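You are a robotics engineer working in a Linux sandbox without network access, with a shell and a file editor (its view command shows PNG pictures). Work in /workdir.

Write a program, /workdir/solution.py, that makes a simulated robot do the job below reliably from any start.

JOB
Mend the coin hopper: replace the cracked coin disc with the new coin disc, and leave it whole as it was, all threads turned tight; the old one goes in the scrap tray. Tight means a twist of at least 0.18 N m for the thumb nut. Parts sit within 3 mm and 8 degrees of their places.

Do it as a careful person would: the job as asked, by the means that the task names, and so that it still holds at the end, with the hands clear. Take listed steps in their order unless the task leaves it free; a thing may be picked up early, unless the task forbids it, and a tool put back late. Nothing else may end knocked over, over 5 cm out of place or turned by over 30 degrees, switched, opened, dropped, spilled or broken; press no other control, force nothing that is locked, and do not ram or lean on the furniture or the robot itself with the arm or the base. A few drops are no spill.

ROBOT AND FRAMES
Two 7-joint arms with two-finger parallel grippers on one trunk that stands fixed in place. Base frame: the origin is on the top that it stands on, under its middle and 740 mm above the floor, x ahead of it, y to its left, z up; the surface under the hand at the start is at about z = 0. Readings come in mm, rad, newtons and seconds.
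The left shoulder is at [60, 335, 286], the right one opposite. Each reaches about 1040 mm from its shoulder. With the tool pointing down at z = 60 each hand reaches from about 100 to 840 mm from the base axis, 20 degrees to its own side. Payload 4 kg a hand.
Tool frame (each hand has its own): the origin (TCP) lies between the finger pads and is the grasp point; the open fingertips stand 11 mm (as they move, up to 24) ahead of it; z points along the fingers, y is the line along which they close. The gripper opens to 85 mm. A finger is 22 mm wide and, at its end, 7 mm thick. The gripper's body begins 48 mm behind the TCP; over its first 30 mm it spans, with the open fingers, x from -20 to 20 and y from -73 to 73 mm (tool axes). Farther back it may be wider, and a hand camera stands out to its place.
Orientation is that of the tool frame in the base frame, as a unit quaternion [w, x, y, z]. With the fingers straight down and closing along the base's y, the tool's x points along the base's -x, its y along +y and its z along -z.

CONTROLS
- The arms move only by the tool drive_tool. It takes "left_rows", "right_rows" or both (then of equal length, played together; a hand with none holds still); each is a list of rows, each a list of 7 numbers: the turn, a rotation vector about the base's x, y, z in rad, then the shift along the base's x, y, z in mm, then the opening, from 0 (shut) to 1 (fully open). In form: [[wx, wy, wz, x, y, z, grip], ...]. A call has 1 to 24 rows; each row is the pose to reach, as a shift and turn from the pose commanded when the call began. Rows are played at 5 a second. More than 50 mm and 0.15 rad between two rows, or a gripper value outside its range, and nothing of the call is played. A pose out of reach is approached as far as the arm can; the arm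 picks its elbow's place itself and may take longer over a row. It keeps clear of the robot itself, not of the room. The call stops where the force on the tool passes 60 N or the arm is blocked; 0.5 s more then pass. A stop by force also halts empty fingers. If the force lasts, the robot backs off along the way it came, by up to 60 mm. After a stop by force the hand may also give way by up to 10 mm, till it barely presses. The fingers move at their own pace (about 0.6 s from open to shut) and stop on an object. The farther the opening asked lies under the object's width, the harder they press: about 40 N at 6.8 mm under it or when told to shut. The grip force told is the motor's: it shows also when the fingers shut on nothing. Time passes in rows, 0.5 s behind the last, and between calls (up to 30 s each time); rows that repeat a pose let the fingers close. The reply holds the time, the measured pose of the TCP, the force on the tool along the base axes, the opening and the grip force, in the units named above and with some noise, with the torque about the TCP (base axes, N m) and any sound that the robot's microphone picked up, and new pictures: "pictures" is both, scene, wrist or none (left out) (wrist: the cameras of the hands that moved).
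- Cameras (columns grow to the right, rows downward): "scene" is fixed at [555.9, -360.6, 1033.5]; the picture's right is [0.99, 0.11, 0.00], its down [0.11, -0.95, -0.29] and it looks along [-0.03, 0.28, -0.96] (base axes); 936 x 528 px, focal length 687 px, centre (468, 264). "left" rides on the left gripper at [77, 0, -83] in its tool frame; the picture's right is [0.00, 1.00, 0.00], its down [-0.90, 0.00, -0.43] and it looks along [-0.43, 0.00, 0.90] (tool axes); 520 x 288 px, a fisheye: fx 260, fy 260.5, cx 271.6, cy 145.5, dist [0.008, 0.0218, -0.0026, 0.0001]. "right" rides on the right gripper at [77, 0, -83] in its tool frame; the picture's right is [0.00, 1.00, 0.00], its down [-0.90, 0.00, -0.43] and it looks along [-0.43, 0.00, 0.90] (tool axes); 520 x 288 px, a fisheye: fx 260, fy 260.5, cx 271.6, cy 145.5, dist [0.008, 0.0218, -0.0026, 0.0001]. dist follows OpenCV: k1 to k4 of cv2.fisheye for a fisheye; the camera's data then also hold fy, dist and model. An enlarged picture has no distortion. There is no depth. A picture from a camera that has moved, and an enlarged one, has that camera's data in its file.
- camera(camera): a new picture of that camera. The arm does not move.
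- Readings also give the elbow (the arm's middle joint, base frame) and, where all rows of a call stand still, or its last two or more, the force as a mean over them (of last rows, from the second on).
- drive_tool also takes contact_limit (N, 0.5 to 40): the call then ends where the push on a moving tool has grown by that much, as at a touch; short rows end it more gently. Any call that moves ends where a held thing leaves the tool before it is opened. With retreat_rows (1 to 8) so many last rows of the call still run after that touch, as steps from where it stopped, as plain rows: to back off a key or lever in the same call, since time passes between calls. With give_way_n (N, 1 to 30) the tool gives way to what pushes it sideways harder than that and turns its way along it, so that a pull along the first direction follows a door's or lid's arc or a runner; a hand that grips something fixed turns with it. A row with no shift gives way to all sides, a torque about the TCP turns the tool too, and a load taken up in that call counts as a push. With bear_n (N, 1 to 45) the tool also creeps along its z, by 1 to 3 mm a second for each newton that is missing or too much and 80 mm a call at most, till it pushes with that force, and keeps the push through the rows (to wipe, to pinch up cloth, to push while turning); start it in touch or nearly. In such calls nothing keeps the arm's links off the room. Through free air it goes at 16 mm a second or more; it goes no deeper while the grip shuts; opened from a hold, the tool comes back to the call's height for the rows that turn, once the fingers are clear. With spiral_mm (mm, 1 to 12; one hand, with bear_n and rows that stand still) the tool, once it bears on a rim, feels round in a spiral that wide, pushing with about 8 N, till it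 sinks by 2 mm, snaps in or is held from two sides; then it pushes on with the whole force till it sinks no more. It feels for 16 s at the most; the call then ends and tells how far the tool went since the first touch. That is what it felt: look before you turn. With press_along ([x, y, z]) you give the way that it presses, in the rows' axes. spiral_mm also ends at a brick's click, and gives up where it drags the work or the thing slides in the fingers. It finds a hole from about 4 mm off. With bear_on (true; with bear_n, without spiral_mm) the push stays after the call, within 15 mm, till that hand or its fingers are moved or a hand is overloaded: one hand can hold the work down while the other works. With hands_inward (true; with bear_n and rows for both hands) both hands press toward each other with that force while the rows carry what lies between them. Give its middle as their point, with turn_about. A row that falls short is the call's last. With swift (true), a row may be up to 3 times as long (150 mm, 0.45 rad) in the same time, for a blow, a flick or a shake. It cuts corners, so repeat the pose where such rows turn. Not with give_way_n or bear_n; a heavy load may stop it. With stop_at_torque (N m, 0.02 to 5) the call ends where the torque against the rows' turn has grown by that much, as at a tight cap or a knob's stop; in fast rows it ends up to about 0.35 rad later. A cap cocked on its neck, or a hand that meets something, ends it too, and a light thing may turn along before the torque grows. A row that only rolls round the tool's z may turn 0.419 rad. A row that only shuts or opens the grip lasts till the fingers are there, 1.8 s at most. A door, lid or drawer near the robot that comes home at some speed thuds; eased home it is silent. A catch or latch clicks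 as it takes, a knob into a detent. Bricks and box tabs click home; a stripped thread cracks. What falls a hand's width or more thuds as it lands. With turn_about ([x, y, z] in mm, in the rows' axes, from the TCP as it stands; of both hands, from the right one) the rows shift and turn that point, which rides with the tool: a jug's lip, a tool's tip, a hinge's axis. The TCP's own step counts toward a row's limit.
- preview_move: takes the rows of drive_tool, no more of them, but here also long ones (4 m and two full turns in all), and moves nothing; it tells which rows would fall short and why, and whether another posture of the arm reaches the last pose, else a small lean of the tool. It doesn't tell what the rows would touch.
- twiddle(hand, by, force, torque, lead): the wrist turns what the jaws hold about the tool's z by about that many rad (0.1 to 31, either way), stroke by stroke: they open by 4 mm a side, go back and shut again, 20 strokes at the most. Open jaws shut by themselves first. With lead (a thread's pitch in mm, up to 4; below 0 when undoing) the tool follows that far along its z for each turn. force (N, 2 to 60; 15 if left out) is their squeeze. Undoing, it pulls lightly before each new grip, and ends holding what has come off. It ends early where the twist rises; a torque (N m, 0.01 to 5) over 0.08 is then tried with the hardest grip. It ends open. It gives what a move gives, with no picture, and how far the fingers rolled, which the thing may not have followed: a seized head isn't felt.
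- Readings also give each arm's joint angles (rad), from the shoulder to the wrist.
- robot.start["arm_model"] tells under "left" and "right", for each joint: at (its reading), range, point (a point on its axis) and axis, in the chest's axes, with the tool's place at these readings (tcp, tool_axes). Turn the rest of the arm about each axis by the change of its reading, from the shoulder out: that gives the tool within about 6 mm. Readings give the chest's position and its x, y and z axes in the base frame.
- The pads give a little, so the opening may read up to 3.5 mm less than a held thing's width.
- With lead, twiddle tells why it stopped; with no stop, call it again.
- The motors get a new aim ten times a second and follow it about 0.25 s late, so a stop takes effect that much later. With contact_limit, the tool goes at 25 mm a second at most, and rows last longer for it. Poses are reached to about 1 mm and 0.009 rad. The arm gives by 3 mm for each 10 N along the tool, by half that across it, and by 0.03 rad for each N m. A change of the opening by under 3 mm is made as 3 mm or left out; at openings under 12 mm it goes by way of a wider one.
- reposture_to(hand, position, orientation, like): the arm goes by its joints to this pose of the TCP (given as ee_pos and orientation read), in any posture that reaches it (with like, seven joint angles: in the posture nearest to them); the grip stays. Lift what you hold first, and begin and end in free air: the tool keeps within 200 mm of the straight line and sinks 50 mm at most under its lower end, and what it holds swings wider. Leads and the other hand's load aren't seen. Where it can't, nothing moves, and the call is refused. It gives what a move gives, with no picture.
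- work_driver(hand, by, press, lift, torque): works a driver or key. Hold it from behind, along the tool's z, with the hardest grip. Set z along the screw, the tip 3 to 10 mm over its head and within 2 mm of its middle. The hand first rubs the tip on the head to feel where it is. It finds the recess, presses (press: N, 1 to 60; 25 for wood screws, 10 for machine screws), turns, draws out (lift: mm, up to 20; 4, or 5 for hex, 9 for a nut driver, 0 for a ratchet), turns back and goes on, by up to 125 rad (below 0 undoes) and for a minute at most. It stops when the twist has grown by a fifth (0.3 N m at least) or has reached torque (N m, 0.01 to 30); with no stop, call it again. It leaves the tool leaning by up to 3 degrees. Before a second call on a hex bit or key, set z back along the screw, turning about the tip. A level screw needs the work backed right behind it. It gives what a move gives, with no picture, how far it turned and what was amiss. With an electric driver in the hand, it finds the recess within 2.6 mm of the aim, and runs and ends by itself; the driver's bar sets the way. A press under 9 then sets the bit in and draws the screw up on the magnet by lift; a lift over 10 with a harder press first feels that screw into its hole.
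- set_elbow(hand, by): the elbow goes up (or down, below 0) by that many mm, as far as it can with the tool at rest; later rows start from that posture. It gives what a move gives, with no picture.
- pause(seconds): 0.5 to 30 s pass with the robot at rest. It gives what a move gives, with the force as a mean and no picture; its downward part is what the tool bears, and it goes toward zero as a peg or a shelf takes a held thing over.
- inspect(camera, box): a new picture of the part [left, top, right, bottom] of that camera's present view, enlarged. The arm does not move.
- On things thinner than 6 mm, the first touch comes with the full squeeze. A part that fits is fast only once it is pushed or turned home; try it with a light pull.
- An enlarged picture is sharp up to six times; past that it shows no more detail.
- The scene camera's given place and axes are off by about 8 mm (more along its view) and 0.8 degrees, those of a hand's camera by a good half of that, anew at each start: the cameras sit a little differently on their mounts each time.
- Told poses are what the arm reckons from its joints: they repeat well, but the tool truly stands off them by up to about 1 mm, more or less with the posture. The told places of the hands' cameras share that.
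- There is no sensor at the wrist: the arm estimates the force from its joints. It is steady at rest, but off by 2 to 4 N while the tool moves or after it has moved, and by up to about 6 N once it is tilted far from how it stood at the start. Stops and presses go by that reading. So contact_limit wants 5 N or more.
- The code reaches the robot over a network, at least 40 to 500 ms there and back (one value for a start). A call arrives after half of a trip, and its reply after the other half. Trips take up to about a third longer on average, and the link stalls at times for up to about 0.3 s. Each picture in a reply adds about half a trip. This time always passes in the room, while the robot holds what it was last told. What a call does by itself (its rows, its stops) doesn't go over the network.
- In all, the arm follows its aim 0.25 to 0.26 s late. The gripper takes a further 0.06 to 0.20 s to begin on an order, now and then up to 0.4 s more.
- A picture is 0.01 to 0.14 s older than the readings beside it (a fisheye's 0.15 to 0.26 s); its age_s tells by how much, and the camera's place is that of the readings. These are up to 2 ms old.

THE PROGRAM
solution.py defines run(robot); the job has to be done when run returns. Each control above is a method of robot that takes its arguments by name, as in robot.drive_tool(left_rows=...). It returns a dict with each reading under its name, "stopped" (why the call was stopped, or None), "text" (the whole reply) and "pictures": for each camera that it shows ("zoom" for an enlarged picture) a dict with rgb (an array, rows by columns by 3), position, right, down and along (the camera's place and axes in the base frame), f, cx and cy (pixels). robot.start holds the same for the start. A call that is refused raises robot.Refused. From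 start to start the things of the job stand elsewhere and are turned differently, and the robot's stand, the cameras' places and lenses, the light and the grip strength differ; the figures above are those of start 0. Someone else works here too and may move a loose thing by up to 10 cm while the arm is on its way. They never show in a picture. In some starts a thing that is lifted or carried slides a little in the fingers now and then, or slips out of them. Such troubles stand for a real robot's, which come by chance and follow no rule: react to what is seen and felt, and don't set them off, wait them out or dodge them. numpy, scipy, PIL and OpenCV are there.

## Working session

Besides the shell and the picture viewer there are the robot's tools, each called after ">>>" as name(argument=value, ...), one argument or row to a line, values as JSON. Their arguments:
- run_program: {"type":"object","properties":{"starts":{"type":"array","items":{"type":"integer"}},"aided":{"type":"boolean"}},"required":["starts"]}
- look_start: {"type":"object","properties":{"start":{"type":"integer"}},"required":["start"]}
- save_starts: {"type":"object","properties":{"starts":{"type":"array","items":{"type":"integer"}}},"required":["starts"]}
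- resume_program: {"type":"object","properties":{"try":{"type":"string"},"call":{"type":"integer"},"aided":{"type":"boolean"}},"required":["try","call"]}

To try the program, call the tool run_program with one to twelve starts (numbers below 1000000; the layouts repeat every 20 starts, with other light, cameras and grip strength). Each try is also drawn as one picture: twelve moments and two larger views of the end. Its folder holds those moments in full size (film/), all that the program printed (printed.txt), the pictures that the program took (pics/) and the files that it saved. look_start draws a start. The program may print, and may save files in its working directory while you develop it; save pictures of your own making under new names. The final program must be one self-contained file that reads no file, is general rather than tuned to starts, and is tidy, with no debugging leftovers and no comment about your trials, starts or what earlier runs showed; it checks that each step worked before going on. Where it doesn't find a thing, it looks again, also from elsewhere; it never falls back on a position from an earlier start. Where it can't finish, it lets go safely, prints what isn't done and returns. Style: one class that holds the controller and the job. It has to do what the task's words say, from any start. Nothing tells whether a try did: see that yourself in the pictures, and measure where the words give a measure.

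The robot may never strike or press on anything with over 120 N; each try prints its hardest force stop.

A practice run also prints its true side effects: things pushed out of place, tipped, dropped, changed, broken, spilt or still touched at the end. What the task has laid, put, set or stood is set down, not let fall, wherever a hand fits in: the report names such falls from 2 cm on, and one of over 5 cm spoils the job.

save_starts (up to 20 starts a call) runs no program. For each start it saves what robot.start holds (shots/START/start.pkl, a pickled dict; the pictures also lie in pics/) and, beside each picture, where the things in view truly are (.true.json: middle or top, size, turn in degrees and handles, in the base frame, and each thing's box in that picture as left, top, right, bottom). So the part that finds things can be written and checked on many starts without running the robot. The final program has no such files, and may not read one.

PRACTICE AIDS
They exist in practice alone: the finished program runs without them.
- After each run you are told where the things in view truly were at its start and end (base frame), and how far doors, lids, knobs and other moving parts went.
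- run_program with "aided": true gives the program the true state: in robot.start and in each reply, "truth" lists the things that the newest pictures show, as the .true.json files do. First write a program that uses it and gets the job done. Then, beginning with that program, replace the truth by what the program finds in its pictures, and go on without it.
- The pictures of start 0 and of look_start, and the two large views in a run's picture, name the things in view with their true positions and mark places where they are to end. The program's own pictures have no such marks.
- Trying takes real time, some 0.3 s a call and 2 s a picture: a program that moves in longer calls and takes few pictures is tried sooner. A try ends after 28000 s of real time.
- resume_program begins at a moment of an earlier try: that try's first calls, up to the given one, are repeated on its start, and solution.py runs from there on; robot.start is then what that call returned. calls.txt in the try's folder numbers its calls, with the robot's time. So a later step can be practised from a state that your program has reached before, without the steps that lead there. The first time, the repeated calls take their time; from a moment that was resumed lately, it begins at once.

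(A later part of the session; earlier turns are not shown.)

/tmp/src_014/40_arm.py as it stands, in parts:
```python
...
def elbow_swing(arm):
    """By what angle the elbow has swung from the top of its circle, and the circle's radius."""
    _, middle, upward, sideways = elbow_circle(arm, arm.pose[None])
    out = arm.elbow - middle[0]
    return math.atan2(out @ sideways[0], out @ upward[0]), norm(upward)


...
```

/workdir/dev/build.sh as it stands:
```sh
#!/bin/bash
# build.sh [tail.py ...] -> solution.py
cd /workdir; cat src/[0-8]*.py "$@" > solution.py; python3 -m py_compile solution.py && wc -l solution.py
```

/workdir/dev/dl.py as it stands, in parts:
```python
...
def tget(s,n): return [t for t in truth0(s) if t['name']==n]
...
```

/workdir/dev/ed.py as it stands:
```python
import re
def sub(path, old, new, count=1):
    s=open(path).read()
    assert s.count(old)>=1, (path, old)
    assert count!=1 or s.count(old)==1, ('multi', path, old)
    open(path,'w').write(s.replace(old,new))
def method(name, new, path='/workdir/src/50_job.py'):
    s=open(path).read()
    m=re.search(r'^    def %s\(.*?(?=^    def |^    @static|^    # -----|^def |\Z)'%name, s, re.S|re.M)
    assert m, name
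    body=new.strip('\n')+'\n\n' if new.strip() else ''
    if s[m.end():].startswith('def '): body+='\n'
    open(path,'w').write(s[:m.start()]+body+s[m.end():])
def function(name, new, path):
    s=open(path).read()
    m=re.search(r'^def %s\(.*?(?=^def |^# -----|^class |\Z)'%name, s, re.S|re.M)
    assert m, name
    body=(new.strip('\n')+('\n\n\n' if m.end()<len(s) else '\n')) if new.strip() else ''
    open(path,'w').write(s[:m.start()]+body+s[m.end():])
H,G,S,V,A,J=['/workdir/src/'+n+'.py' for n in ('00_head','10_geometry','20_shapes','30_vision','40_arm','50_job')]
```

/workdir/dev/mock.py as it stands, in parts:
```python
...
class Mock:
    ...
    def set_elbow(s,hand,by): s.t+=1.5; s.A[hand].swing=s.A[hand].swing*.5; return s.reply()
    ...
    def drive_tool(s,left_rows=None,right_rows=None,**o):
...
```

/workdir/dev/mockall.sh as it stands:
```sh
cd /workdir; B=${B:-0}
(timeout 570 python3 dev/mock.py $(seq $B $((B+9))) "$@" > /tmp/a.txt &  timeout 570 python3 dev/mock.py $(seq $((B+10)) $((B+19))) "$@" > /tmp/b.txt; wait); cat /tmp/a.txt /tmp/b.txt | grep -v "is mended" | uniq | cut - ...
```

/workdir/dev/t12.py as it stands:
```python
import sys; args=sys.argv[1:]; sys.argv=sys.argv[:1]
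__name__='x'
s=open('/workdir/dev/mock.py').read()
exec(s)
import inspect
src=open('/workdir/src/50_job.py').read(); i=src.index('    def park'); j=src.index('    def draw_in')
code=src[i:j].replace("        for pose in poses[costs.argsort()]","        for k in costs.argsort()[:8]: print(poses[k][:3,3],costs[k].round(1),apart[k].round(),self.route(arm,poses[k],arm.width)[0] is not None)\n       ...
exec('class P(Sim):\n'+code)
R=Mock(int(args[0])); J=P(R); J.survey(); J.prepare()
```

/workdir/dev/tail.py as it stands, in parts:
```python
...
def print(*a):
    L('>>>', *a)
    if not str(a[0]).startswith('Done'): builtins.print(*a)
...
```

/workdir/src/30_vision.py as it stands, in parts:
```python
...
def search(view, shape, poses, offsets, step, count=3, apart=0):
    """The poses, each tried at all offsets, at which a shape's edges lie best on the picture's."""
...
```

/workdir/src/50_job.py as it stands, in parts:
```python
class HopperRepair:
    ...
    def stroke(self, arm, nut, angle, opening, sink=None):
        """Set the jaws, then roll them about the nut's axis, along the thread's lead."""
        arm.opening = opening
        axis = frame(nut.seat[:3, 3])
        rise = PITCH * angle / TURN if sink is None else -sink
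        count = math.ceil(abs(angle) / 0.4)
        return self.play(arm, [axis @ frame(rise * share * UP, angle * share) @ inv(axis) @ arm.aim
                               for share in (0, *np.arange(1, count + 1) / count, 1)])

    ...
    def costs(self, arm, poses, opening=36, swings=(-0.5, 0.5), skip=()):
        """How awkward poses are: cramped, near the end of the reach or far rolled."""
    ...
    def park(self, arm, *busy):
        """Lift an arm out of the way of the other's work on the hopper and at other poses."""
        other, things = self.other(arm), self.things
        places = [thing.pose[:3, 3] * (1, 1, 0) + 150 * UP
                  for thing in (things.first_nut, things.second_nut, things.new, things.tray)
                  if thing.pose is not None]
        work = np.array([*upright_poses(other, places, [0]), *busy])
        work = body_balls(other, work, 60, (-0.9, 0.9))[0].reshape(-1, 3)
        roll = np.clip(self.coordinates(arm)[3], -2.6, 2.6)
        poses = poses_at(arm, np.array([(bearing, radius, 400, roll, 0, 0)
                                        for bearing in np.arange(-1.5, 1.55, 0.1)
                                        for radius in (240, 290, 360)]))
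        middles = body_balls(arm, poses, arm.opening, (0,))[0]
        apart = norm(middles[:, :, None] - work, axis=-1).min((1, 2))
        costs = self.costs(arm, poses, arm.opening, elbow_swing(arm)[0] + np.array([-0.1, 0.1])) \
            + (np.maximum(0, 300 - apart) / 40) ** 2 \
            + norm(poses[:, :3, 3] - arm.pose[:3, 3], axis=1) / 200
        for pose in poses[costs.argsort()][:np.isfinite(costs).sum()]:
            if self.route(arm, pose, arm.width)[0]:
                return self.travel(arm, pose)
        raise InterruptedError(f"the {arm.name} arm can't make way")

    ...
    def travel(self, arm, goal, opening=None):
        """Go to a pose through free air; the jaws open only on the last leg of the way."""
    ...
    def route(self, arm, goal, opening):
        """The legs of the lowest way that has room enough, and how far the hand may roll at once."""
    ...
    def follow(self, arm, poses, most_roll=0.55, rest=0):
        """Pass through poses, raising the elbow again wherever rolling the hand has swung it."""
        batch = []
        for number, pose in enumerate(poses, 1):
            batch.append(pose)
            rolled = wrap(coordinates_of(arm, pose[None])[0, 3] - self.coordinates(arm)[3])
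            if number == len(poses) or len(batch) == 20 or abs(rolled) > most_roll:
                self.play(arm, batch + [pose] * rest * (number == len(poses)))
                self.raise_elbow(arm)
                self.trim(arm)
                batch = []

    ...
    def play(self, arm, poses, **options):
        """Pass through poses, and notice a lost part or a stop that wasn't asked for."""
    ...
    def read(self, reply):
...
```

```bash
cd /workdir && sed -i 's/for k in costs.argsort()\[:8\]: print/for k in (-apart).argsort()[:0].tolist()+np.argsort(norm(poses[:,:3,3]-(400,230,400),axis=1))[:6].tolist(): print(reach_left(arm,poses[k][None]),self.clearance(arm,poses[k][None],self.solids(),85,elbow_swing(arm)[0]+np.array([-.1,.1])).round());print/' dev/t12.py && python3 dev/t12.py 10; python3 - <<'EOF'
exec(open('/workdir/dev/dl.py').read())
print(tget(10,'coin hopper leaflet'))
EOF
```

```text
[35.] [[205. 276. 226. 297. 201. 321. 128. 206. 163. 210. 199. 316. 166. 159. 154. 154. 154. 154. -52.  -1.  51. 102. -32. -12. -17.  26.  68. 111.  -4.   9.]]
[403.92 228.61 400.  ] inf 195.0 True
[35.] [[183. 239. 173. 261. 148. 286.  94. 187. 134. 180. 172. 270. 128. 125. 120. 120. 120. 120. -62. -17.  28.  73. -40. -19. -24.  11.  47.  83. -10.   4.]]
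[412.82 263.48 400.  ] inf 230.0 True
[35.] [[227. 319. 245. 338. 253. 362. 161. 229. 191. 239. 224. 361. 204. 193. 188. 188. 188. 188. -41.  16.  73. 130. -23.  -6.  -8.  41.  89. 138.   3.  14.]]
[391.58 194.81 400.  ] inf 161.0 True
[35.] [[200. 263. 193. 284. 168. 309. 107. 199. 143. 189. 178. 283. 146. 139. 134. 134. 134. 134. -82. -28.  25.  79. -56. -30. -44.   0.  44.  89. -26.  -8.]]
[337.05 249.3  400.  ] inf 194.0 True
[35.] [[129. 210. 119. 234.  95. 259.  61. 151. 105. 148. 145. 222.  89.  89.  84.  84.  84.  84. -71. -33.   6.  44. -48. -24. -31.  -3.  26.  54. -16.   0.]]
[418.2  299.06 400.  ] inf 258.0 True
[35.] [[257. 365. 271. 382. 281. 404. 192. 253. 218. 266. 248. 403. 240. 224. 221. 221. 221. 221. -28.  34.  96. 158. -13.   2.   1.  55. 110. 165.  10.  19.]]
[375.93 162.41 400.  ] inf 134.0 True
[{'name': 'coin hopper leaflet', 'centre': [464.0, 249.0, 133.0], 'size': [420.0, 193.0, 265.0], 'yaw': -7.0, 'tilt': 0, 'foot_top_z': [0.0, 265.0], 'box': [233, 0, 554, 130]}]
```

```bash
cd /workdir && cat > /tmp/e2.py <<'EOF'
exec(open('/workdir/dev/ed.py').read())
sub(J,'''        costs = self.costs(arm, poses, arm.opening, elbow_swing(arm)[0] + np.array([-0.1, 0.1])) \\
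''','''        costs = self.costs(arm, poses, arm.opening, (-0.15, 0.15)) \\
''')
sub(J,'''        for pose in poses[costs.argsort()][:np.isfinite(costs).sum()]:
            if self.route(arm, pose, arm.width)[0]:
                return self.travel(arm, pose)
''','''        self.raise_elbow(arm, 25)
        for pose in poses[costs.argsort()][:np.isfinite(costs).sum()]:
            if self.route(arm, pose, arm.width)[0]:
                self.travel(arm, pose)
                return self.raise_elbow(arm, 25)
''')
method('raise_elbow','''
    def raise_elbow(self, arm, slack=60):
        """Bring the elbow back to the top of its circle, where it has swung aside."""
        for _ in range(3):
            angle, radius = elbow_swing(arm)
            if abs(angle) * radius > slack:
                self.read(self.robot.set_elbow(hand=arm.name, by=300))
''')
EOF
python3 /tmp/e2.py && B=20 bash dev/mockall.sh -m | grep -v moved
```

```text
== 20 right t 662 cpu 9 leaf(30,165,r,7,0.2) reach 16 parks ['[413. 263.]']
== 21 left t 636 cpu 8 leaf(29,123,l,18,-0.5) reach 17 parks ['[ 418. -371.]']
== 22 right t 726 cpu 11 trunk(7,216,r,12,-0.2) reach 10 parks ['[413. 263.]'] view stirrer 0.00
== 23 left t 629 cpu 10 leaf(10,3,r,5,0.1) reach 8 parks ['[ 299. -359.]']
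== 24 left t 662 cpu 10 reach 22 parks ['[ 418. -371.]', '[ 357. -538.]'] view scrap tray 0.27
== 25 right t 736 cpu 10 leaf(33,194,l,18,-0.1) reach 2 parks ['[413. 263.]', '[ 335. -567.]', '[404. 229.]']
      down right cracked coin disc [ 710. -110.] 40
      down left cracked coin disc [868. 137.] 22
== 26 right t 435 cpu 7 leaf(15,193,r,7,-0.2) reach -16 parks ['[ 85. 694.]'] roll -3.11 roll -3.08 view scrap tray 0.37
Trouble: the cracked coin disc can't be put down as it is held.
Stopped: too many tries to lay the cracked disc in the scrap tray. Not done: lay the cracked disc in the scrap tray; fit the new coin disc; fit the stirrer; fit the spindle cap; fit the bowl; fit the first thumb nut; fit the second thumb nu
== 27 left t 544 cpu 9 trunk(25,275,l,6,0.1) leaf(30,293,l,4,-0.0) reach 8 parks ['[  85. -694.]', '[  85. -694.]']
Stopped: the stirrer is out of reach. Not done: fit the stirrer; fit the spindle cap; fit the bowl; fit the first thumb nut; fit the second thumb nut; clear the hands
== 28 right t 674 cpu 8 reach 9 parks ['[413. 263.]']
== 29 right t 763 cpu 12 trunk(23,196,r,0,-0.1) leaf(28,147,r,6,0.1) reach 22 parks ['[ 85. 694.]'] view scrap tray 0.46
== 30 right t 695 cpu 10 leaf(34,1,l,18,-0.1) reach 4 parks ['[413. 263.]']
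== 31 left t 653 cpu 10 reach 11 parks ['[ 271. -450.]']
== 32 right t 675 cpu 8 leaf(29,1,l,18,-0.1) reach 16 parks ['[418. 299.]']
== 33 left t 1009 cpu 15 trunk(26,287,r,10,-0.1) leaf(20,2,l,0,-0.0) reach -14 parks ['[  85. -694.]', '[404. 229.]', '[  85. -694.]'] roll 3.09 roll 3.06
      down right cracked coin disc [ -74. -192.] 12
== 34 right t 676 cpu 10 reach 17 parks ['[413. 263.]']
== 35 left t 708 cpu 11 trunk(37,184,l,6,-0.2) leaf(29,167,l,7,0.0) reach 14 parks ['[ 349. -306.]', '[  77. -574.]']
== 36 left t 667 cpu 12 reach 3 parks ['[ 418. -371.]', '[ 335. -567.]']
== 37 right t 647 cpu 9 reach 9 parks ['[413. 263.]'] view stirrer 0.12
== 38 left t 735 cpu 11 leaf(-7,176,l,18,-0.2) reach 8 parks ['[ 344. -393.]', '[ 376. -508.]', '[ 376. -508.]', '[300. 335.]', '[ 357. -538.]']
      down right new coin disc [ 530. -200.] 0
== 39 right t 843 cpu 10 trunk(16,225,r,13,-0.1) reach 8 parks ['[121. 690.]']
```

```bash
cd /workdir && cat > solution.py <<'EOF'
def run(robot):
    s=-1
    for shift,lean in ((0.3,0),(0.8,0),(1.5,0),(3,0),(8,0),(0,0.01),(0,0.03)):
        try:
            robot.drive_tool(right_rows=[[lean,0,0.4*s,shift,0,0,1]]); s=-s
            print(shift,lean,'ok')
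        except robot.Refused as e: print(shift,lean,str(e)[:150])
EOF
```

```text
(no output)
```

>>> run_program(
  starts=[0],
  aided=true,
)

```text
start 0: the program ran to its end; ended at 5 s after 7 calls; force stops 0; side effects: none; picture: runs/015_start0/film.png
truly, at the start (base frame, mm): coin disc middle [713.0, -104.0, 10.0], turned 101.0 degrees; stirrer middle [500.0, -20.0, 72.0], turned 0.0 degrees; hopper bowl middle [500.0, -20.0, 81.0], turned 0.0 degrees; spindle cap middle [500.0, -20.0, 89.0], turned 0.0 degrees; thumb nut middle [412.0, -20.0, 67.0], turned 0.0 degrees; thumb nut middle [588.0, -20.0, 67.0], turned 0.0 degrees; cracked coin disc middle [500.0, -20.0, 56.0], turned 0.0 degrees; scrap top [757.0, 100.0, 4.0], turned 23.0 degrees; coin hopper leaflet middle [409.0, 181.0, 133.0], turned -2.0 degrees
truly, at the end (base frame, mm): coin disc middle [713.0, -104.0, 10.0], turned 101.0 degrees; stirrer middle [500.0, -20.0, 72.0], turned 0.0 degrees; hopper bowl middle [500.0, -20.0, 81.0], turned 0.0 degrees; spindle cap middle [500.0, -20.0, 89.0], turned 0.0 degrees; thumb nut middle [412.0, -20.0, 67.0], turned 0.0 degrees; thumb nut middle [588.0, -20.0, 67.0], turned 0.0 degrees; cracked coin disc middle [500.0, -20.0, 56.0], turned 0.0 degrees; scrap top [757.0, 100.0, 4.0], turned 23.0 degrees; coin hopper leaflet middle [409.0, 181.0, 133.0], turned -2.0 degrees
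0.3 0 ok
0.8 0 ok
1.5 0 ok
3 0 row 1 steps farther than a row can; nothing moved
8 0 row 1 steps farther than a row can; nothing moved
0 0.01 ok
0 0.03 ok
```

```bash
cd /workdir && cat > /tmp/e2.py <<'EOF'
exec(open('/workdir/dev/ed.py').read())
sub(J,'''        count = math.ceil(abs(angle) / 0.4)
        return self.play(arm, [axis''','''        off_axis = norm((arm.aim - axis)[:2, 3])
        count = math.ceil(abs(angle) / np.clip(1.2 / (off_axis + 0.1), 0.148, 0.4))
        return self.play(arm, [axis''')
EOF
python3 /tmp/e2.py && python3 dev/mock.py 0 && dev/build.sh dev/tail.py && python3 -c "import ast;ast.parse(open('solution.py').read())"
```

```text
== 0 right t 626 cpu 6 reach 16 parks ['[413. 263.]']
The hopper is mended.
1636 solution.py
```

>>> run_program(
  starts=[40,43,45,46,47,49,50,53,55,56,58,59],
  aided=true,
)

```text
start 40: the program ran to its end; ended at 1088 s after 525 calls; force stops 0; side effects: none; picture: runs/016_start40/film.png
truly, at the start (base frame, mm): coin disc middle [713.0, -104.0, 10.0], turned 101.0 degrees; stirrer middle [500.0, -20.0, 72.0], turned 0.0 degrees; hopper bowl middle [500.0, -20.0, 81.0], turned 0.0 degrees; spindle cap middle [500.0, -20.0, 89.0], turned 0.0 degrees; thumb nut middle [412.0, -20.0, 67.0], turned 0.0 degrees; thumb nut middle [588.0, -20.0, 67.0], turned 0.0 degrees; cracked coin disc middle [500.0, -20.0, 56.0], turned 0.0 degrees; scrap top [757.0, 100.0, 4.0], turned 23.0 degrees; coin hopper leaflet middle [409.0, 181.0, 133.0], turned -2.0 degrees
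truly, at the end (base frame, mm): coin disc middle [500.0, -20.0, 56.0], turned 90.0 degrees; stirrer middle [500.0, -20.0, 72.0], turned 0.0 degrees; hopper bowl middle [500.0, -20.0, 81.0], turned 0.0 degrees; spindle cap middle [500.0, -20.0, 89.0], turned 0.0 degrees; thumb nut middle [412.0, -20.0, 67.0], turned 106.0 degrees; thumb nut middle [588.0, -20.0, 67.0], turned -1.0 degrees; cracked coin disc middle [749.0, 96.0, 14.0], turned 23.0 degrees; scrap top [757.0, 100.0, 4.0], turned 23.0 degrees; coin hopper leaflet middle [409.0, 181.0, 133.0], turned -2.0 degrees; scrap tray middle [757.0, 100.0, 18.0], turned 23.0 degrees
Trouble: the first thumb nut slipped out of the fingers.
Trouble: the second thumb nut slipped out of the fingers.
Trouble: the first thumb nut doesn't get tight.
The hopper is mended.
t 1088 calls 525 pics 53 cpu 47 main right

start 43: the program ran to its end; ended at 862 s after 438 calls; force stops 0; side effects: none; picture: runs/016_start43/film.png
truly, at the start (base frame, mm): coin disc middle [430.0, -99.0, 10.0], turned -29.0 degrees; stirrer middle [600.0, 20.0, 72.0], turned 180.0 degrees; hopper bowl middle [600.0, 20.0, 81.0], turned 180.0 degrees; spindle cap middle [600.0, 20.0, 89.0], turned 180.0 degrees; thumb nut middle [688.0, 20.0, 67.0], turned 180.0 degrees; thumb nut middle [512.0, 20.0, 67.0], turned 180.0 degrees; cracked coin disc middle [600.0, 20.0, 56.0], turned 180.0 degrees; scrap top [255.0, 64.0, 4.0], turned 168.0 degrees; coin hopper leaflet middle [711.0, -293.0, 133.0], turned 175.0 degrees; scrap tray middle [255.0, 64.0, 18.0], turned 168.0 degrees
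truly, at the end (base frame, mm): coin disc middle [600.0, 19.0, 56.0], turned 0.0 degrees; stirrer middle [600.0, 20.0, 72.0], turned -180.0 degrees; hopper bowl middle [600.0, 20.0, 81.0], turned 179.0 degrees; spindle cap middle [600.0, 20.0, 89.0], turned -176.0 degrees; thumb nut middle [688.0, 20.0, 67.0], turned -34.0 degrees; thumb nut middle [512.0, 20.0, 67.0], turned -175.0 degrees; cracked coin disc middle [255.0, 63.0, 14.0], turned 148.0 degrees; scrap top [255.0, 64.0, 4.0], turned 168.0 degrees; coin hopper leaflet middle [711.0, -293.0, 133.0], turned 175.0 degrees; scrap tray middle [255.0, 64.0, 18.0], turned 168.0 degrees
Trouble: the spindle cap doesn't sit right.
Trouble: the spindle cap doesn't sit right.
The hopper is mended.
t 862 calls 438 pics 60 cpu 45 main left

start 45: the program ran to its end; ended at 1482 s after 688 calls; force stops 0; side effects: none; picture: runs/016_start45/film.png
truly, at the start (base frame, mm): coin disc middle [597.0, -184.0, 10.0], turned 43.0 degrees; stirrer middle [500.0, -20.0, 72.0], turned 0.0 degrees; hopper bowl middle [500.0, -20.0, 81.0], turned 0.0 degrees; spindle cap middle [500.0, -20.0, 89.0], turned 0.0 degrees; thumb nut middle [412.0, -20.0, 67.0], turned 0.0 degrees; thumb nut middle [588.0, -20.0, 67.0], turned 0.0 degrees; cracked coin disc middle [500.0, -20.0, 56.0], turned 0.0 degrees; scrap top [823.0, 138.0, 4.0], turned 16.0 degrees; coin hopper leaflet middle [426.0, 203.0, 133.0], turned 14.0 degrees
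truly, at the end (base frame, mm): coin disc middle [500.0, -20.0, 56.0], turned 90.0 degrees; stirrer middle [500.0, -20.0, 72.0], turned 0.0 degrees; hopper bowl middle [499.0, -20.0, 81.0], turned 0.0 degrees; spindle cap middle [500.0, -20.0, 89.0], turned -1.0 degrees; thumb nut middle [412.0, -20.0, 67.0], turned 12.0 degrees; thumb nut middle [588.0, -20.0, 67.0], turned 29.0 degrees; cracked coin disc middle [833.0, 133.0, 14.0], turned 116.0 degrees; scrap top [823.0, 138.0, 4.0], turned 16.0 degrees; coin hopper leaflet middle [426.0, 203.0, 133.0], turned 14.0 degrees; scrap tray middle [823.0, 138.0, 18.0], turned 16.0 degrees
Trouble: the first thumb nut doesn't get tight.
The hopper is mended.
t 1482 calls 688 pics 64 cpu 59 main right

start 46: the program ran to its end; ended at 1595 s after 865 calls; force stops 0; side effects: none; picture: runs/016_start46/film.png
truly, at the start (base frame, mm): coin disc middle [214.0, -79.0, 10.0], turned 80.0 degrees; stirrer middle [230.0, 150.0, 72.0], turned -90.0 degrees; hopper bowl middle [230.0, 150.0, 81.0], turned -90.0 degrees; spindle cap middle [230.0, 150.0, 89.0], turned -90.0 degrees; thumb nut middle [230.0, 238.0, 67.0], turned -90.0 degrees; thumb nut middle [230.0, 62.0, 67.0], turned -90.0 degrees; cracked coin disc middle [230.0, 150.0, 56.0], turned -90.0 degrees; scrap top [335.0, -233.0, 4.0], turned -107.0 degrees; coin hopper leaflet middle [417.0, 228.0, 133.0], turned -86.0 degrees; scrap tray middle [335.0, -233.0, 18.0], turned -107.0 degrees
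truly, at the end (base frame, mm): coin disc middle [231.0, 150.0, 56.0], turned 90.0 degrees; stirrer middle [230.0, 150.0, 72.0], turned -90.0 degrees; hopper bowl middle [230.0, 150.0, 81.0], turned -90.0 degrees; spindle cap middle [230.0, 150.0, 89.0], turned -105.0 degrees; thumb nut middle [230.0, 238.0, 67.0], turned 33.0 degrees; thumb nut middle [230.0, 62.0, 67.0], turned 24.0 degrees; cracked coin disc middle [332.0, -232.0, 14.0], turned -137.0 degrees; scrap top [335.0, -233.0, 4.0], turned -107.0 degrees; coin hopper leaflet middle [417.0, 228.0, 133.0], turned -86.0 degrees
Trouble: the cap doesn't snap home.
Trouble: the cap doesn't snap home.
Trouble: the cap doesn't snap home.
The hopper is mended.
t 1595 calls 865 pics 88 cpu 63 main right

start 47: the program ran to its end; ended at 90 s after 32 calls; force stops 0; side effects: none; picture: runs/016_start47/film.png
truly, at the start (base frame, mm): coin disc middle [154.0, -219.0, 10.0], turned 38.0 degrees; stirrer middle [180.0, 0.0, 72.0], turned -90.0 degrees; hopper bowl middle [180.0, 0.0, 81.0], turned -90.0 degrees; spindle cap middle [180.0, 0.0, 89.0], turned -90.0 degrees; thumb nut middle [180.0, 88.0, 67.0], turned -90.0 degrees; thumb nut middle [180.0, -88.0, 67.0], turned -90.0 degrees; cracked coin disc middle [180.0, 0.0, 56.0], turned -90.0 degrees; scrap top [338.0, -316.0, 4.0], turned -88.0 degrees; scrap tray middle [338.0, -316.0, 18.0], turned -88.0 degrees; coin hopper leaflet middle [484.0, -10.0, 133.0], turned -89.0 degrees
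truly, at the end (base frame, mm): coin disc middle [154.0, -219.0, 10.0], turned 38.0 degrees; stirrer middle [180.0, 0.0, 72.0], turned -90.0 degrees; hopper bowl middle [180.0, 0.0, 81.0], turned -90.0 degrees; spindle cap middle [180.0, 0.0, 89.0], turned -90.0 degrees; thumb nut middle [180.0, 88.0, 67.0], turned -90.0 degrees; thumb nut middle [180.0, -88.0, 67.0], turned -90.0 degrees; cracked coin disc middle [180.0, 0.0, 56.0], turned -90.0 degrees; scrap top [338.0, -316.0, 4.0], turned -88.0 degrees; scrap tray middle [338.0, -316.0, 18.0], turned -88.0 degrees; coin hopper leaflet middle [484.0, -10.0, 133.0], turned -89.0 degrees
Trouble: the right arm can't make way.
Trouble: the right arm can't make way.
Trouble: the right arm can't make way.
Trouble: the right arm can't make way.
Trouble: the right arm can't make way.
Trouble: the right arm can't make way.
Trouble: the right arm can't make way.
Stopped: too many tries to calibrate the hand camera. Not done: calibrate the hand camera; find the new disc and the tray; take off the first thumb nut; take off the second thumb nut; take off the bowl; take off the spindle cap; take off the stirrer; lay the cracked disc in the scrap tray; fit the new coin disc; fit the stirrer; fit the spindle cap; fit the bowl; fit the first thumb nut; fit the second thumb nut; clear the hands
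t 90 calls 32 pics 7 cpu 57 main left

start 49: the program ran to its end; ended at 5054 s after 2773 calls; force stops 0; side effects: none; picture: runs/016_start49/film.png
truly, at the start (base frame, mm): coin disc middle [125.0, 88.0, 10.0], turned -28.0 degrees; stirrer middle [280.0, 200.0, 72.0], turned -90.0 degrees; hopper bowl middle [280.0, 200.0, 81.0], turned -90.0 degrees; spindle cap middle [280.0, 200.0, 89.0], turned -90.0 degrees; thumb nut middle [280.0, 288.0, 67.0], turned -90.0 degrees; thumb nut middle [280.0, 112.0, 67.0], turned -90.0 degrees; cracked coin disc middle [280.0, 200.0, 56.0], turned -90.0 degrees; scrap top [295.0, -188.0, 4.0], turned -112.0 degrees; coin hopper leaflet middle [488.0, 287.0, 133.0], turned -92.0 degrees; scrap tray middle [295.0, -188.0, 18.0], turned -112.0 degrees
truly, at the end (base frame, mm): coin disc middle [281.0, 200.0, 56.0], turned 0.0 degrees; stirrer middle [281.0, 199.0, 72.0], turned -90.0 degrees; hopper bowl middle [281.0, 201.0, 81.0], turned -90.0 degrees; spindle cap middle [280.0, 200.0, 89.0], turned -92.0 degrees; thumb nut middle [280.0, 288.0, 67.0], turned 171.0 degrees; thumb nut middle [280.0, 112.0, 67.0], turned 1.0 degrees; cracked coin disc middle [296.0, -188.0, 14.0], turned -142.0 degrees; scrap top [295.0, -188.0, 4.0], turned -112.0 degrees; coin hopper leaflet middle [488.0, 287.0, 133.0], turned -92.0 degrees
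Trouble: the first thumb nut doesn't get tight.
Trouble: the first thumb nut doesn't get tight.
Trouble: the first thumb nut doesn't get tight.
Trouble: the first thumb nut doesn't get tight.
Trouble: the first thumb nut doesn't get tight.
Trouble: the first thumb nut doesn't get tight.
The hopper is mended.
t 5054 calls 2773 pics 58 cpu 57 main right

start 50: the program ran to its end; ended at 935 s after 454 calls; force stops 0; side effects: none; picture: runs/016_start50/film.png
truly, at the start (base frame, mm): coin disc middle [697.0, -134.0, 10.0], turned -76.0 degrees; stirrer middle [400.0, -20.0, 72.0], turned 0.0 degrees; hopper bowl middle [400.0, -20.0, 81.0], turned 0.0 degrees; spindle cap middle [400.0, -20.0, 89.0], turned 0.0 degrees; thumb nut middle [312.0, -20.0, 67.0], turned 0.0 degrees; thumb nut middle [488.0, -20.0, 67.0], turned 0.0 degrees; cracked coin disc middle [400.0, -20.0, 56.0], turned 0.0 degrees; scrap top [642.0, 32.0, 4.0], turned 79.0 degrees; coin hopper leaflet middle [464.0, 249.0, 133.0], turned -7.0 degrees; scrap tray middle [642.0, 32.0, 18.0], turned 79.0 degrees
truly, at the end (base frame, mm): coin disc middle [400.0, -20.0, 56.0], turned -90.0 degrees; stirrer middle [400.0, -20.0, 72.0], turned 0.0 degrees; hopper bowl middle [401.0, -20.0, 81.0], turned 0.0 degrees; spindle cap middle [400.0, -20.0, 89.0], turned 1.0 degrees; thumb nut middle [312.0, -20.0, 67.0], turned -172.0 degrees; thumb nut middle [488.0, -20.0, 67.0], turned 38.0 degrees; cracked coin disc middle [642.0, 33.0, 14.0], turned -12.0 degrees; scrap top [642.0, 32.0, 4.0], turned 79.0 degrees; coin hopper leaflet middle [464.0, 249.0, 133.0], turned -7.0 degrees; scrap tray middle [642.0, 32.0, 18.0], turned 79.0 degrees
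The hopper is mended.
t 935 calls 454 pics 52 cpu 46 main right

start 53: the program ran to its end; ended at 1089 s after 561 calls; force stops 0; side effects: none; picture: runs/016_start53/film.png
truly, at the start (base frame, mm): coin disc middle [211.0, -268.0, 10.0], turned 58.0 degrees; stirrer middle [180.0, 0.0, 72.0], turned -90.0 degrees; hopper bowl middle [180.0, 0.0, 81.0], turned -90.0 degrees; spindle cap middle [180.0, 0.0, 89.0], turned -90.0 degrees; thumb nut middle [180.0, 88.0, 67.0], turned -90.0 degrees; thumb nut middle [180.0, -88.0, 67.0], turned -90.0 degrees; cracked coin disc middle [180.0, 0.0, 56.0], turned -90.0 degrees; scrap top [19.0, -157.0, 4.0], turned 71.0 degrees; coin hopper leaflet middle [468.0, 68.0, 133.0], turned -82.0 degrees
truly, at the end (base frame, mm): coin disc middle [180.0, -1.0, 56.0], turned 90.0 degrees; stirrer middle [180.0, 0.0, 72.0], turned -90.0 degrees; hopper bowl middle [180.0, 1.0, 81.0], turned -90.0 degrees; spindle cap middle [180.0, 0.0, 89.0], turned -90.0 degrees; thumb nut middle [180.0, 88.0, 67.0], turned 112.0 degrees; thumb nut middle [180.0, -88.0, 67.0], turned -22.0 degrees; cracked coin disc middle [25.0, -160.0, 14.0], turned -39.0 degrees; scrap top [19.0, -157.0, 4.0], turned 71.0 degrees; scrap tray middle [19.0, -157.0, 18.0], turned 71.0 degrees; coin hopper leaflet middle [468.0, 68.0, 133.0], turned -82.0 degrees
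Trouble: the second thumb nut slipped out of the fingers.
The hopper is mended.
t 1089 calls 561 pics 55 cpu 48 main left

start 55: the program ran to its end; ended at 479 s after 243 calls; force stops 0; side effects: wj hop worn is still touched; picture: runs/016_start55/film.png
truly, at the start (base frame, mm): coin disc middle [156.0, 46.0, 10.0], turned 170.0 degrees; stirrer middle [339.0, 156.0, 72.0], turned -135.0 degrees; hopper bowl middle [339.0, 156.0, 81.0], turned -135.0 degrees; spindle cap middle [339.0, 156.0, 89.0], turned -135.0 degrees; thumb nut middle [402.0, 218.0, 67.0], turned -135.0 degrees; thumb nut middle [277.0, 93.0, 67.0], turned -135.0 degrees; cracked coin disc middle [339.0, 156.0, 56.0], turned -135.0 degrees; scrap top [79.0, -120.0, 4.0], turned -150.0 degrees; coin hopper leaflet middle [503.0, 10.0, 133.0], turned -142.0 degrees; scrap tray middle [79.0, -120.0, 18.0], turned -150.0 degrees
truly, at the end (base frame, mm): coin disc middle [156.0, 46.0, 10.0], turned 170.0 degrees; stirrer middle [532.0, 389.0, 7.0], turned -174.0 degrees; hopper bowl middle [383.0, 495.0, 27.0], turned -119.0 degrees; spindle cap middle [574.0, 304.0, 10.0], turned -109.0 degrees; thumb nut middle [425.0, 368.0, 9.0], turned -105.0 degrees; thumb nut middle [489.0, 305.0, 9.0], turned 66.0 degrees; cracked coin disc middle [310.0, 72.0, 142.0], turned -134.0 degrees; scrap top [79.0, -120.0, 4.0], turned -150.0 degrees; coin hopper leaflet middle [503.0, 10.0, 133.0], turned -142.0 degrees; scrap tray middle [79.0, -120.0, 18.0], turned -150.0 degrees
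Trouble: the cracked coin disc isn't seen on the hopper.
Trouble: the cracked coin disc isn't seen on the hopper.
Trouble: the cracked coin disc isn't seen on the hopper.
Trouble: row 1 steps farther than a row can; nothing moved.
Trouble: row 1 steps farther than a row can; nothing moved.
Stopped: row 1 steps farther than a row can; nothing moved. Not done: lay the cracked disc in the scrap tray; fit the new coin disc; fit the stirrer; fit the spindle cap; fit the bowl; fit the first thumb nut; fit the second thumb nut; clear the hands
t 479 calls 240 pics 34 cpu 40 main left

start 56: the program ran to its end; ended at 1028 s after 482 calls; force stops 0; side effects: none; picture: runs/016_start56/film.png
truly, at the start (base frame, mm): coin disc middle [597.0, -34.0, 10.0], turned -163.0 degrees; stirrer middle [400.0, -20.0, 72.0], turned 0.0 degrees; hopper bowl middle [400.0, -20.0, 81.0], turned 0.0 degrees; spindle cap middle [400.0, -20.0, 89.0], turned 0.0 degrees; thumb nut middle [312.0, -20.0, 67.0], turned 0.0 degrees; thumb nut middle [488.0, -20.0, 67.0], turned 0.0 degrees; cracked coin disc middle [400.0, -20.0, 56.0], turned 0.0 degrees; scrap top [754.0, 32.0, 4.0], turned -15.0 degrees; coin hopper leaflet middle [391.0, 205.0, 133.0], turned 5.0 degrees
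truly, at the end (base frame, mm): coin disc middle [400.0, -20.0, 56.0], turned 180.0 degrees; stirrer middle [400.0, -20.0, 72.0], turned 0.0 degrees; hopper bowl middle [400.0, -19.0, 81.0], turned 0.0 degrees; spindle cap middle [400.0, -20.0, 89.0], turned 4.0 degrees; thumb nut middle [312.0, -20.0, 67.0], turned -175.0 degrees; thumb nut middle [488.0, -20.0, 67.0], turned -142.0 degrees; cracked coin disc middle [751.0, 26.0, 14.0], turned 25.0 degrees; scrap top [754.0, 32.0, 4.0], turned -15.0 degrees; coin hopper leaflet middle [391.0, 205.0, 133.0], turned 5.0 degrees; scrap tray middle [754.0, 32.0, 18.0], turned -15.0 degrees
Trouble: the first thumb nut slipped out of the fingers.
The hopper is mended.
t 1028 calls 482 pics 66 cpu 73 main right

start 58: the program ran to its end; ended at 1419 s after 661 calls; force stops 0; side effects: none; picture: runs/016_start58/film.png
truly, at the start (base frame, mm): coin disc middle [747.0, -113.0, 10.0], turned 115.0 degrees; stirrer middle [500.0, -20.0, 72.0], turned 0.0 degrees; hopper bowl middle [500.0, -20.0, 81.0], turned 0.0 degrees; spindle cap middle [500.0, -20.0, 89.0], turned 0.0 degrees; thumb nut middle [412.0, -20.0, 67.0], turned 0.0 degrees; thumb nut middle [588.0, -20.0, 67.0], turned 0.0 degrees; cracked coin disc middle [500.0, -20.0, 56.0], turned 0.0 degrees; scrap top [667.0, 102.0, 4.0], turned -137.0 degrees; coin hopper leaflet middle [461.0, 308.0, 133.0], turned -2.0 degrees; scrap tray middle [667.0, 102.0, 18.0], turned -137.0 degrees
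truly, at the end (base frame, mm): coin disc middle [500.0, -20.0, 56.0], turned 90.0 degrees; stirrer middle [500.0, -20.0, 72.0], turned 0.0 degrees; hopper bowl middle [501.0, -20.0, 81.0], turned -1.0 degrees; spindle cap middle [500.0, -20.0, 89.0], turned -1.0 degrees; thumb nut middle [412.0, -20.0, 67.0], turned -18.0 degrees; thumb nut middle [588.0, -20.0, 67.0], turned 9.0 degrees; cracked coin disc middle [668.0, 102.0, 14.0], turned 43.0 degrees; scrap top [667.0, 102.0, 4.0], turned -137.0 degrees; scrap tray middle [667.0, 102.0, 18.0], turned -137.0 degrees; coin hopper leaflet middle [461.0, 308.0, 133.0], turned -2.0 degrees
Trouble: the second thumb nut doesn't get tight.
The hopper is mended.
t 1418 calls 661 pics 56 cpu 47 main left

start 59: the program ran to its end; ended at 1788 s after 1097 calls; force stops 0; side effects: none; picture: runs/016_start59/film.png
truly, at the start (base frame, mm): coin disc middle [110.0, 24.0, 10.0], turned -173.0 degrees; stirrer middle [230.0, 150.0, 72.0], turned -90.0 degrees; hopper bowl middle [230.0, 150.0, 81.0], turned -90.0 degrees; spindle cap middle [230.0, 150.0, 89.0], turned -90.0 degrees; thumb nut middle [230.0, 238.0, 67.0], turned -90.0 degrees; thumb nut middle [230.0, 62.0, 67.0], turned -90.0 degrees; cracked coin disc middle [230.0, 150.0, 56.0], turned -90.0 degrees; scrap top [224.0, -189.0, 4.0], turned -111.0 degrees; coin hopper leaflet middle [563.0, 190.0, 133.0], turned -89.0 degrees; scrap tray middle [224.0, -189.0, 18.0], turned -111.0 degrees
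truly, at the end (base frame, mm): coin disc middle [230.0, 150.0, 56.0], turned -180.0 degrees; stirrer middle [230.0, 150.0, 72.0], turned -90.0 degrees; hopper bowl middle [230.0, 150.0, 81.0], turned -90.0 degrees; spindle cap middle [230.0, 150.0, 89.0], turned -90.0 degrees; thumb nut middle [230.0, 238.0, 67.0], turned 31.0 degrees; thumb nut middle [230.0, 62.0, 67.0], turned -69.0 degrees; cracked coin disc middle [214.0, -193.0, 14.0], turned -141.0 degrees; scrap top [224.0, -189.0, 4.0], turned -111.0 degrees; coin hopper leaflet middle [563.0, 190.0, 133.0], turned -89.0 degrees
Trouble: the fingers aren't on the new coin disc as they should be.
Trouble: the first thumb nut slipped out of the fingers.
Trouble: the first thumb nut doesn't get tight.
The hopper is mended.
t 1788 calls 1097 pics 63 cpu 58 main right
```

```bash
cd /workdir; for s in 40 43 45 46 49 50 53 56 58 59; do echo "== $s"; grep -E "TWIST|thumb nut\.|Trouble" runs/016_start$s/log.txt | sed 's/   TWIST //; s/>>> //; s/Done: /[/; s/ thumb nut//;s/Trouble:/!!/' | tr '\n' ' ' | sed 's/\[take off the [a-z]*\. //g' | cut -c1-900; echo; done
```

```text
== 40
!! the first slipped out of the fingers. !! the second slipped out of the fingers. -0.06 -0.04 -0.11 0.07 0.05 -0.21 0.07 -0.16 -0.03 -0.18 0.05 0.09 0.08 -0.11 -0.05 -0.31 !! the first doesn't get tight. -0.11 0.09 -0.13 -0.33 0.15 -0.28 0.4 [fit the first. -0.23 -0.2 -0.06 -0.11 0.34 -0.15 0.03 0.2 0.26 0.03 0.2 0.21 0.06 0.47 [fit the second. 

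== 43
!! the spindle cap doesn't sit right. !! the spindle cap doesn't sit right. -0.01 0.27 0.56 [fit the first. -0.13 0.1 0.29 0.18 -0.02 0.5 [fit the second. 

== 45
-0.18 0.1 0.1 -0.18 -0.18 0.05 -0.17 -0.21 0.18 -0.34 0.08 -0.15 0.04 -0.21 0.07 0.28 0.15 0.1 0.33 -0.17 -0.1 !! the first doesn't get tight. 0.11 -0.27 0.15 0.05 0.07 0.23 -0.15 0.01 -0.14 0.09 0.0 -0.07 0.25 -0.25 -0.16 0.43 [fit the first. -0.01 0.01 0.05 0.24 0.32 0.2 -0.2 0.3 -0.18 -0.04 -0.26 -0.4 -0.03 -0.29 -0.15 -0.27 -0.35 0.07 0.28 -0.23 0.4 [fit the second. 

== 46
!! the cap doesn't snap home. !! the cap doesn't snap home. !! the cap doesn't snap home. 0.01 -0.03 0.07 0.22 -0.42 -0.06 -0.01 -0.19 -0.13 -0.03 0.09 -0.02 0.37 0.06 -0.29 0.19 0.12 0.05 0.05 0.06 0.38 [fit the first. 0.03 -0.04 -0.17 -0.24 0.13 0.07 -0.05 0.3 -0.03 0.06 0.27 0.11 -0.07 0.31 -0.04 -0.09 0.07 0.04 0.06 0.2 -0.29 0.19 -0.03 0.08 0.23 0.27 -0.15 0.05 0.15 0.17 0.01 0.05 0.41 [fit the second. 

== 49
-0.06 0.11 -0.09 0.29 0.12 -0.01 0.12 0.13 0.33 -0.27 -0.27 -0.04 0.2 0.15 -0.25 0.08 -0.24 0.21 0.28 -0.21 0.04 -0.35 0.13 0.35 -0.03 -0.34 0.09 0.09 -0.29 -0.18 -0.13 0.07 -0.28 0.02 0.12 -0.08 -0.33 0.22 0.09 -0.21 !! the first doesn't get tight. 0.15 0.2 0.19 -0.12 -0.12 -0.34 -0.09 0.15 -0.22 0.37 0.08 -0.15 0.09 -0.11 0.04 -0.11 -0.12 0.15 -0.08 -0.27 -0.29 -0.02 -0.27 0.01 -0.11 0.02 -0.25 0.11 -0.12 0.08 0.17 0.01 0.24 0.22 -0.09 0.24 0.16 -0.18 0.35 0.12 -0.28 0.02 0.12 -0.12 -0.16 0.11 -0.02 0.22 -0.09 0.37 0.18 -0.39 0.24 -0.13 0.11 0.26 -0.08 0.12 -0.21 -0.34 -0.25 -0.16 -0.24 0.05 0.12 -0.11 -0.3 0.11 -0.31 0.08 -0.21 0.07 -0.26 -0.07 -0.01 -0.31 0.02 -0.08 !! the first doesn't get tight. -0.28 -0.15 0.07 -0.01 -0.29 -0.19 0.03 -0.1 0.01 -0.06 -0.16 -0.04 0.14 -0.03 0.24 -0.04 -0.06 -0.21 0.0 -0.04 0.12 0.18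 -0.27 0.28 -0.11 -0.37 -0.32 -0.29 0.13 -0.33 0.06 0.08 -0.03 -0.1 

== 50
-0.07 -0.02 0.08 -0.44 0.29 -0.07 0.28 0.07 -0.12 0.01 -0.07 -0.02 -0.04 0.07 -0.31 0.39 [fit the first. -0.22 -0.14 0.39 [fit the second. 

== 53
0.18 0.3 -0.15 -0.22 0.01 0.49 [fit the first. !! the second slipped out of the fingers. 0.05 -0.03 0.18 -0.19 0.25 0.27 [fit the second. 

== 56
!! the first slipped out of the fingers. -0.12 0.01 0.27 0.18 0.28 0.31 [fit the first. -0.08 -0.09 0.29 0.08 0.08 0.04 0.25 -0.01 0.1 0.06 -0.1 0.07 0.31 0.06 0.41 [fit the second. 

== 58
-0.17 0.29 0.19 -0.03 -0.13 0.07 -0.01 0.26 -0.31 0.01 -0.13 -0.07 0.23 0.0 0.4 [fit the first. 0.07 0.07 0.29 -0.08 -0.04 0.22 -0.2 -0.23 -0.05 0.15 -0.1 0.12 0.14 -0.13 -0.07 0.09 -0.04 0.19 -0.2 -0.03 0.09 -0.14 !! the second doesn't get tight. 0.36 0.17 -0.24 0.3 -0.07 -0.17 -0.05 0.04 0.16 -0.07 -0.15 0.28 0.09 -0.13 0.18 -0.16 -0.34 0.21 -0.08 0.04 0.44 [fit the second. 

== 59
!! the fingers aren't on the new coin disc as they should be. !! the first slipped out of the fingers. -0.08 0.33 0.24 0.02 -0.04 -0.33 -0.34 -0.04 -0.34 -0.34 -0.23 0.15 -0.23 0.3 -0.08 -0.17 0.14 -0.05 0.35 -0.03 -0.02 0.11 -0.18 0.0 -0.4 0.24 0.06 0.27 0.12 -0.23 -0.28 -0.11 0.19 -0.23 0.25 0.17 -0.1 0.3 0.15 0.03 0.36 0.08 -0.11 0.05 -0.47 0.01 -0.42 -0.02 -0.39 -0.23 -0.12 0.12 -0.25 -0.08 -0.19 -0.27 0.08 !! the first doesn't get tight. 0.11 -0.18 0.28 -0.02 -0.14 -0.28 -0.18 -0.42 0.13 0.09 0.08 -0.3 -0.08 -0.23 0.17 0.21 -0.05 -0.21 0.01 -0.16 -0.18 -0.34 -0.11 0.14 0.29 0.25 [fit the first. -0.04 -0.03 0.21 0.01 0.22 0.07 0.05 0.05 0.15 -0.06 0.32 0.0 -0.4 0.13 0.02 -0.12 0.1 0.04 0.23 0.21 -0.03 0.17 0.2 0.06 0.1 0.05 0.32 0.01 -0.12 0.36 0.25 [fit the second. 
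```

```bash
cd /workdir && cat > dev/tw.py <<'EOF'
import re,sys
for s in sys.argv[1:]:
    L=open(f'/workdir/runs/{s}/log.txt').read().split('\n'); o=''
    for l in L:
        m=re.search(r'^(\d+) \d+s . (\S+) (\S+) .*?\[\s*(\S+)\s+(\S+)\s+(\S+)\s*\] r(\S+) .*Tz (\S+) w (\S+) g (\S+)',l)
        if 'TWIST' in l: o+=f' => {l.split()[1]}\n'
        if '>>>' in l and ('fit the' in l and 'nut' in l or 'tight' in l): o+=l+'\n'
        if not m: continue
        n,st,rows,x,y,z,r,T,w,g=m.groups()
        if 'turn_tight/stroke' in st: o+=f'{n} hard r{r} w{w} g{g} T{T}'
        elif 'twist_borne' in st: o+=f' {T}'
        elif 'tighten/stroke' in st: o+=f'{n} light z{z} w{w} g{g} T{T}\n'
    print(o)
EOF
python3 dev/tw.py 016_start40 | cut -c1-100
```

```text
260 light z97. w26.2 g19.2 T0.01
262 light z96.5 w26.2 g20.1 T-0.19
264 light z95.4 w26.2 g19.7 T-0.1
266 light z94.6 w26.2 g19.7 T-0.09
268 light z94.5 w26.2 g19.5 T-0.06
270 light z94.2 w26.2 g19.7 T-0.01
272 light z93.6 w26.2 g19.6 T-0.01
274 light z93.3 w26.2 g19.6 T-0.22
276 light z92.7 w26.2 g19.1 T-0.06
278 light z91.6 w26.2 g19.8 T-0.11
280 light z91. w26.9 g19.4 T0.2
282 hard r0.40 w27.5 g34.9 T-0.11 -0.16 -0.1 -0.1 => -0.06
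286 hard r0.20 w26.9 g35.1 T0.04 -0.25 -0.21 -0.21 => -0.04
291 light z92. w27.2 g20.0 T-0.29
293 hard r0.40 w27.5 g34.4 T0.17 -0.21 -0.1 -0.1 => -0.11
297 hard r0.20 w26.2 g34.1 T0.07 -0.04 -0.1 -0.11 => 0.07
302 light z92.5 w27.2 g19.6 T-0.14
304 hard r0.40 w28.2 g34.8 T-0.04 -0.11 -0.16 -0.16 => 0.05
308 hard r0.20 w26.9 g34.7 T0.03 -0.28 -0.07 -0.07 => -0.21
313 light z92.5 w27.2 g19.6 T-0.24
315 hard r0.40 w28.2 g34.7 T-0.04 0.09 0.01 0.02 => 0.07
319 hard r0.20 w26.9 g35.2 T-0.27 -0.38 -0.22 -0.22 => -0.16
324 light z92.1 w27.2 g19.0 T-0.06
326 hard r0.40 w28.2 g35.0 T0.11 -0.06 -0.03 -0.03 => -0.03
330 hard r0.20 w26.9 g34.9 T-0.18 -0.52 -0.34 -0.34 => -0.18
335 light z92.2 w27.5 g19.8 T-0.34
337 hard r0.40 w28.2 g34.4 T0.04 -0.02 -0.07 -0.07 => 0.05
341 hard r0.20 w26.9 g35.0 T-0.34 -0.04 -0.14 -0.13 => 0.09
346 light z92.3 w27.5 g19.5 T-0.07
348 hard r0.40 w28.2 g35.0 T-0.06 -0.07 -0.15 -0.15 => 0.08
352 hard r0.20 w26.9 g34.7 T-0.18 -0.15 -0.05 -0.04 => -0.11
357 light z92. w27.2 g19.1 T0.03
359 hard r0.41 w28.2 g34.1 T-0.01 -0.15 -0.09 -0.1 => -0.05
363 hard r0.20 w26.9 g35.1 T-0.15 -0.24 0.07 0.07 => -0.31
>>> Trouble: the first thumb nut doesn't get tight.
373 light z92. w27.5 g19.6 T-0.12
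375 hard r0.41 w28.2 g34.7 T0.16 -0.16 -0.04 -0.05 => -0.11
379 hard r0.20 w26.9 g34.6 T-0.08 0.04 -0.05 -0.05 => 0.09
384 light z92.6 w27.5 g18.8 T-0.13
386 hard r0.41 w28.2 g34.9 T0.16 -0.17 -0.04 -0.04 => -0.13
390 hard r0.20 w26.9 g34.5 T-0.23 -0.56 -0.23 -0.23 => -0.33
395 light z92.1 w27.5 g19.6 T-0.13
397 hard r0.40 w28.2 g34.6 T0.21 0.03 -0.13 -0.12 => 0.15
401 hard r0.20 w26.9 g34.7 T-0.09 -0.4 -0.12 -0.12 => -0.28
405 hard r0.01 w27.2 g34.6 T0.29 0.33 -0.07 -0.07 => 0.4
>>> Done: fit the first thumb nut.
432 light z97.6 w27.5 g19.8 T-0.17
434 light z96.5 w27.5 g19.8 T-0.07
436 light z95.7 w26.9 g19.3 T-0.2
438 light z95.3 w26.2 g20.1 T-0.23
440 light z94.7 w26.2 g20.2 T0.0
442 light z94.1 w26.2 g19.9 T0.1
444 light z93.8 w26.2 g20.4 T-0.07
446 light z92.6 w26.2 g19.8 T0.1
448 light z92.3 w26.2 g19.7 T0.03
450 light z92.6 w26.2 g19.1 T-0.14
452 light z91.6 w26.9 g20.2 T-0.05
454 hard r0.41 w28.2 g34.5 T0.34 -0.1 0.13 0.13 => -0.23
458 hard r0.20 w26.9 g34.9 T-0.17 -0.38 -0.18 -0.18 => -0.2
463 light z92.3 w28.2 g20.9 T0.12
465 hard r0.41 w27.2 g34.7 T0.28 -0.01 0.05 0.05 => -0.06
469 hard r0.20 w28.2 g34.8 T0.33 -0.08 0.03 0.03 => -0.11
474 light z92.4 w28.2 g20.8 T0.11
476 hard r0.41 w27.2 g35.0 T0.34 0.18 -0.16 -0.16 => 0.34
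480 hard r0.20 w28.2 g34.8 T0.18 -0.3 -0.15 -0.15 => -0.15
484 hard r0.00 w27.2 g34.7 T-0.13 -0.15 -0.19 -0.18 => 0.03
489 light z92.2 w28.2 g19.9 T-0.06
491 hard r0.41 w27.2 g35.2 T0.24 0.12 -0.09 -0.08 => 0.2
495 hard r0.21 w28.2 g35.2 T0.32 0.27 0.01 0.01 => 0.26
499 hard r0.00 w27.5 g34.4 T0.01 0.17 0.13 0.14 => 0.03
503 hard r-0.19 w27.2 g34.4 T0.39 0.09 -0.11 -0.11 => 0.2
507 hard r-0.39 w28.2 g34.5 T0.21 0.07 -0.14 -0.14 => 0.21
511 hard r-0.60 w27.5 g35.3 T0.11 0.0 -0.06 -0.06 => 0.06
516 light z92.5 w27.5 g20.7 T0.13
518 hard r0.41 w27.2 g34.3 T0.28 0.29 -0.18 -0.18 => 0.47
>>> Done: fit the second thumb nut.
```

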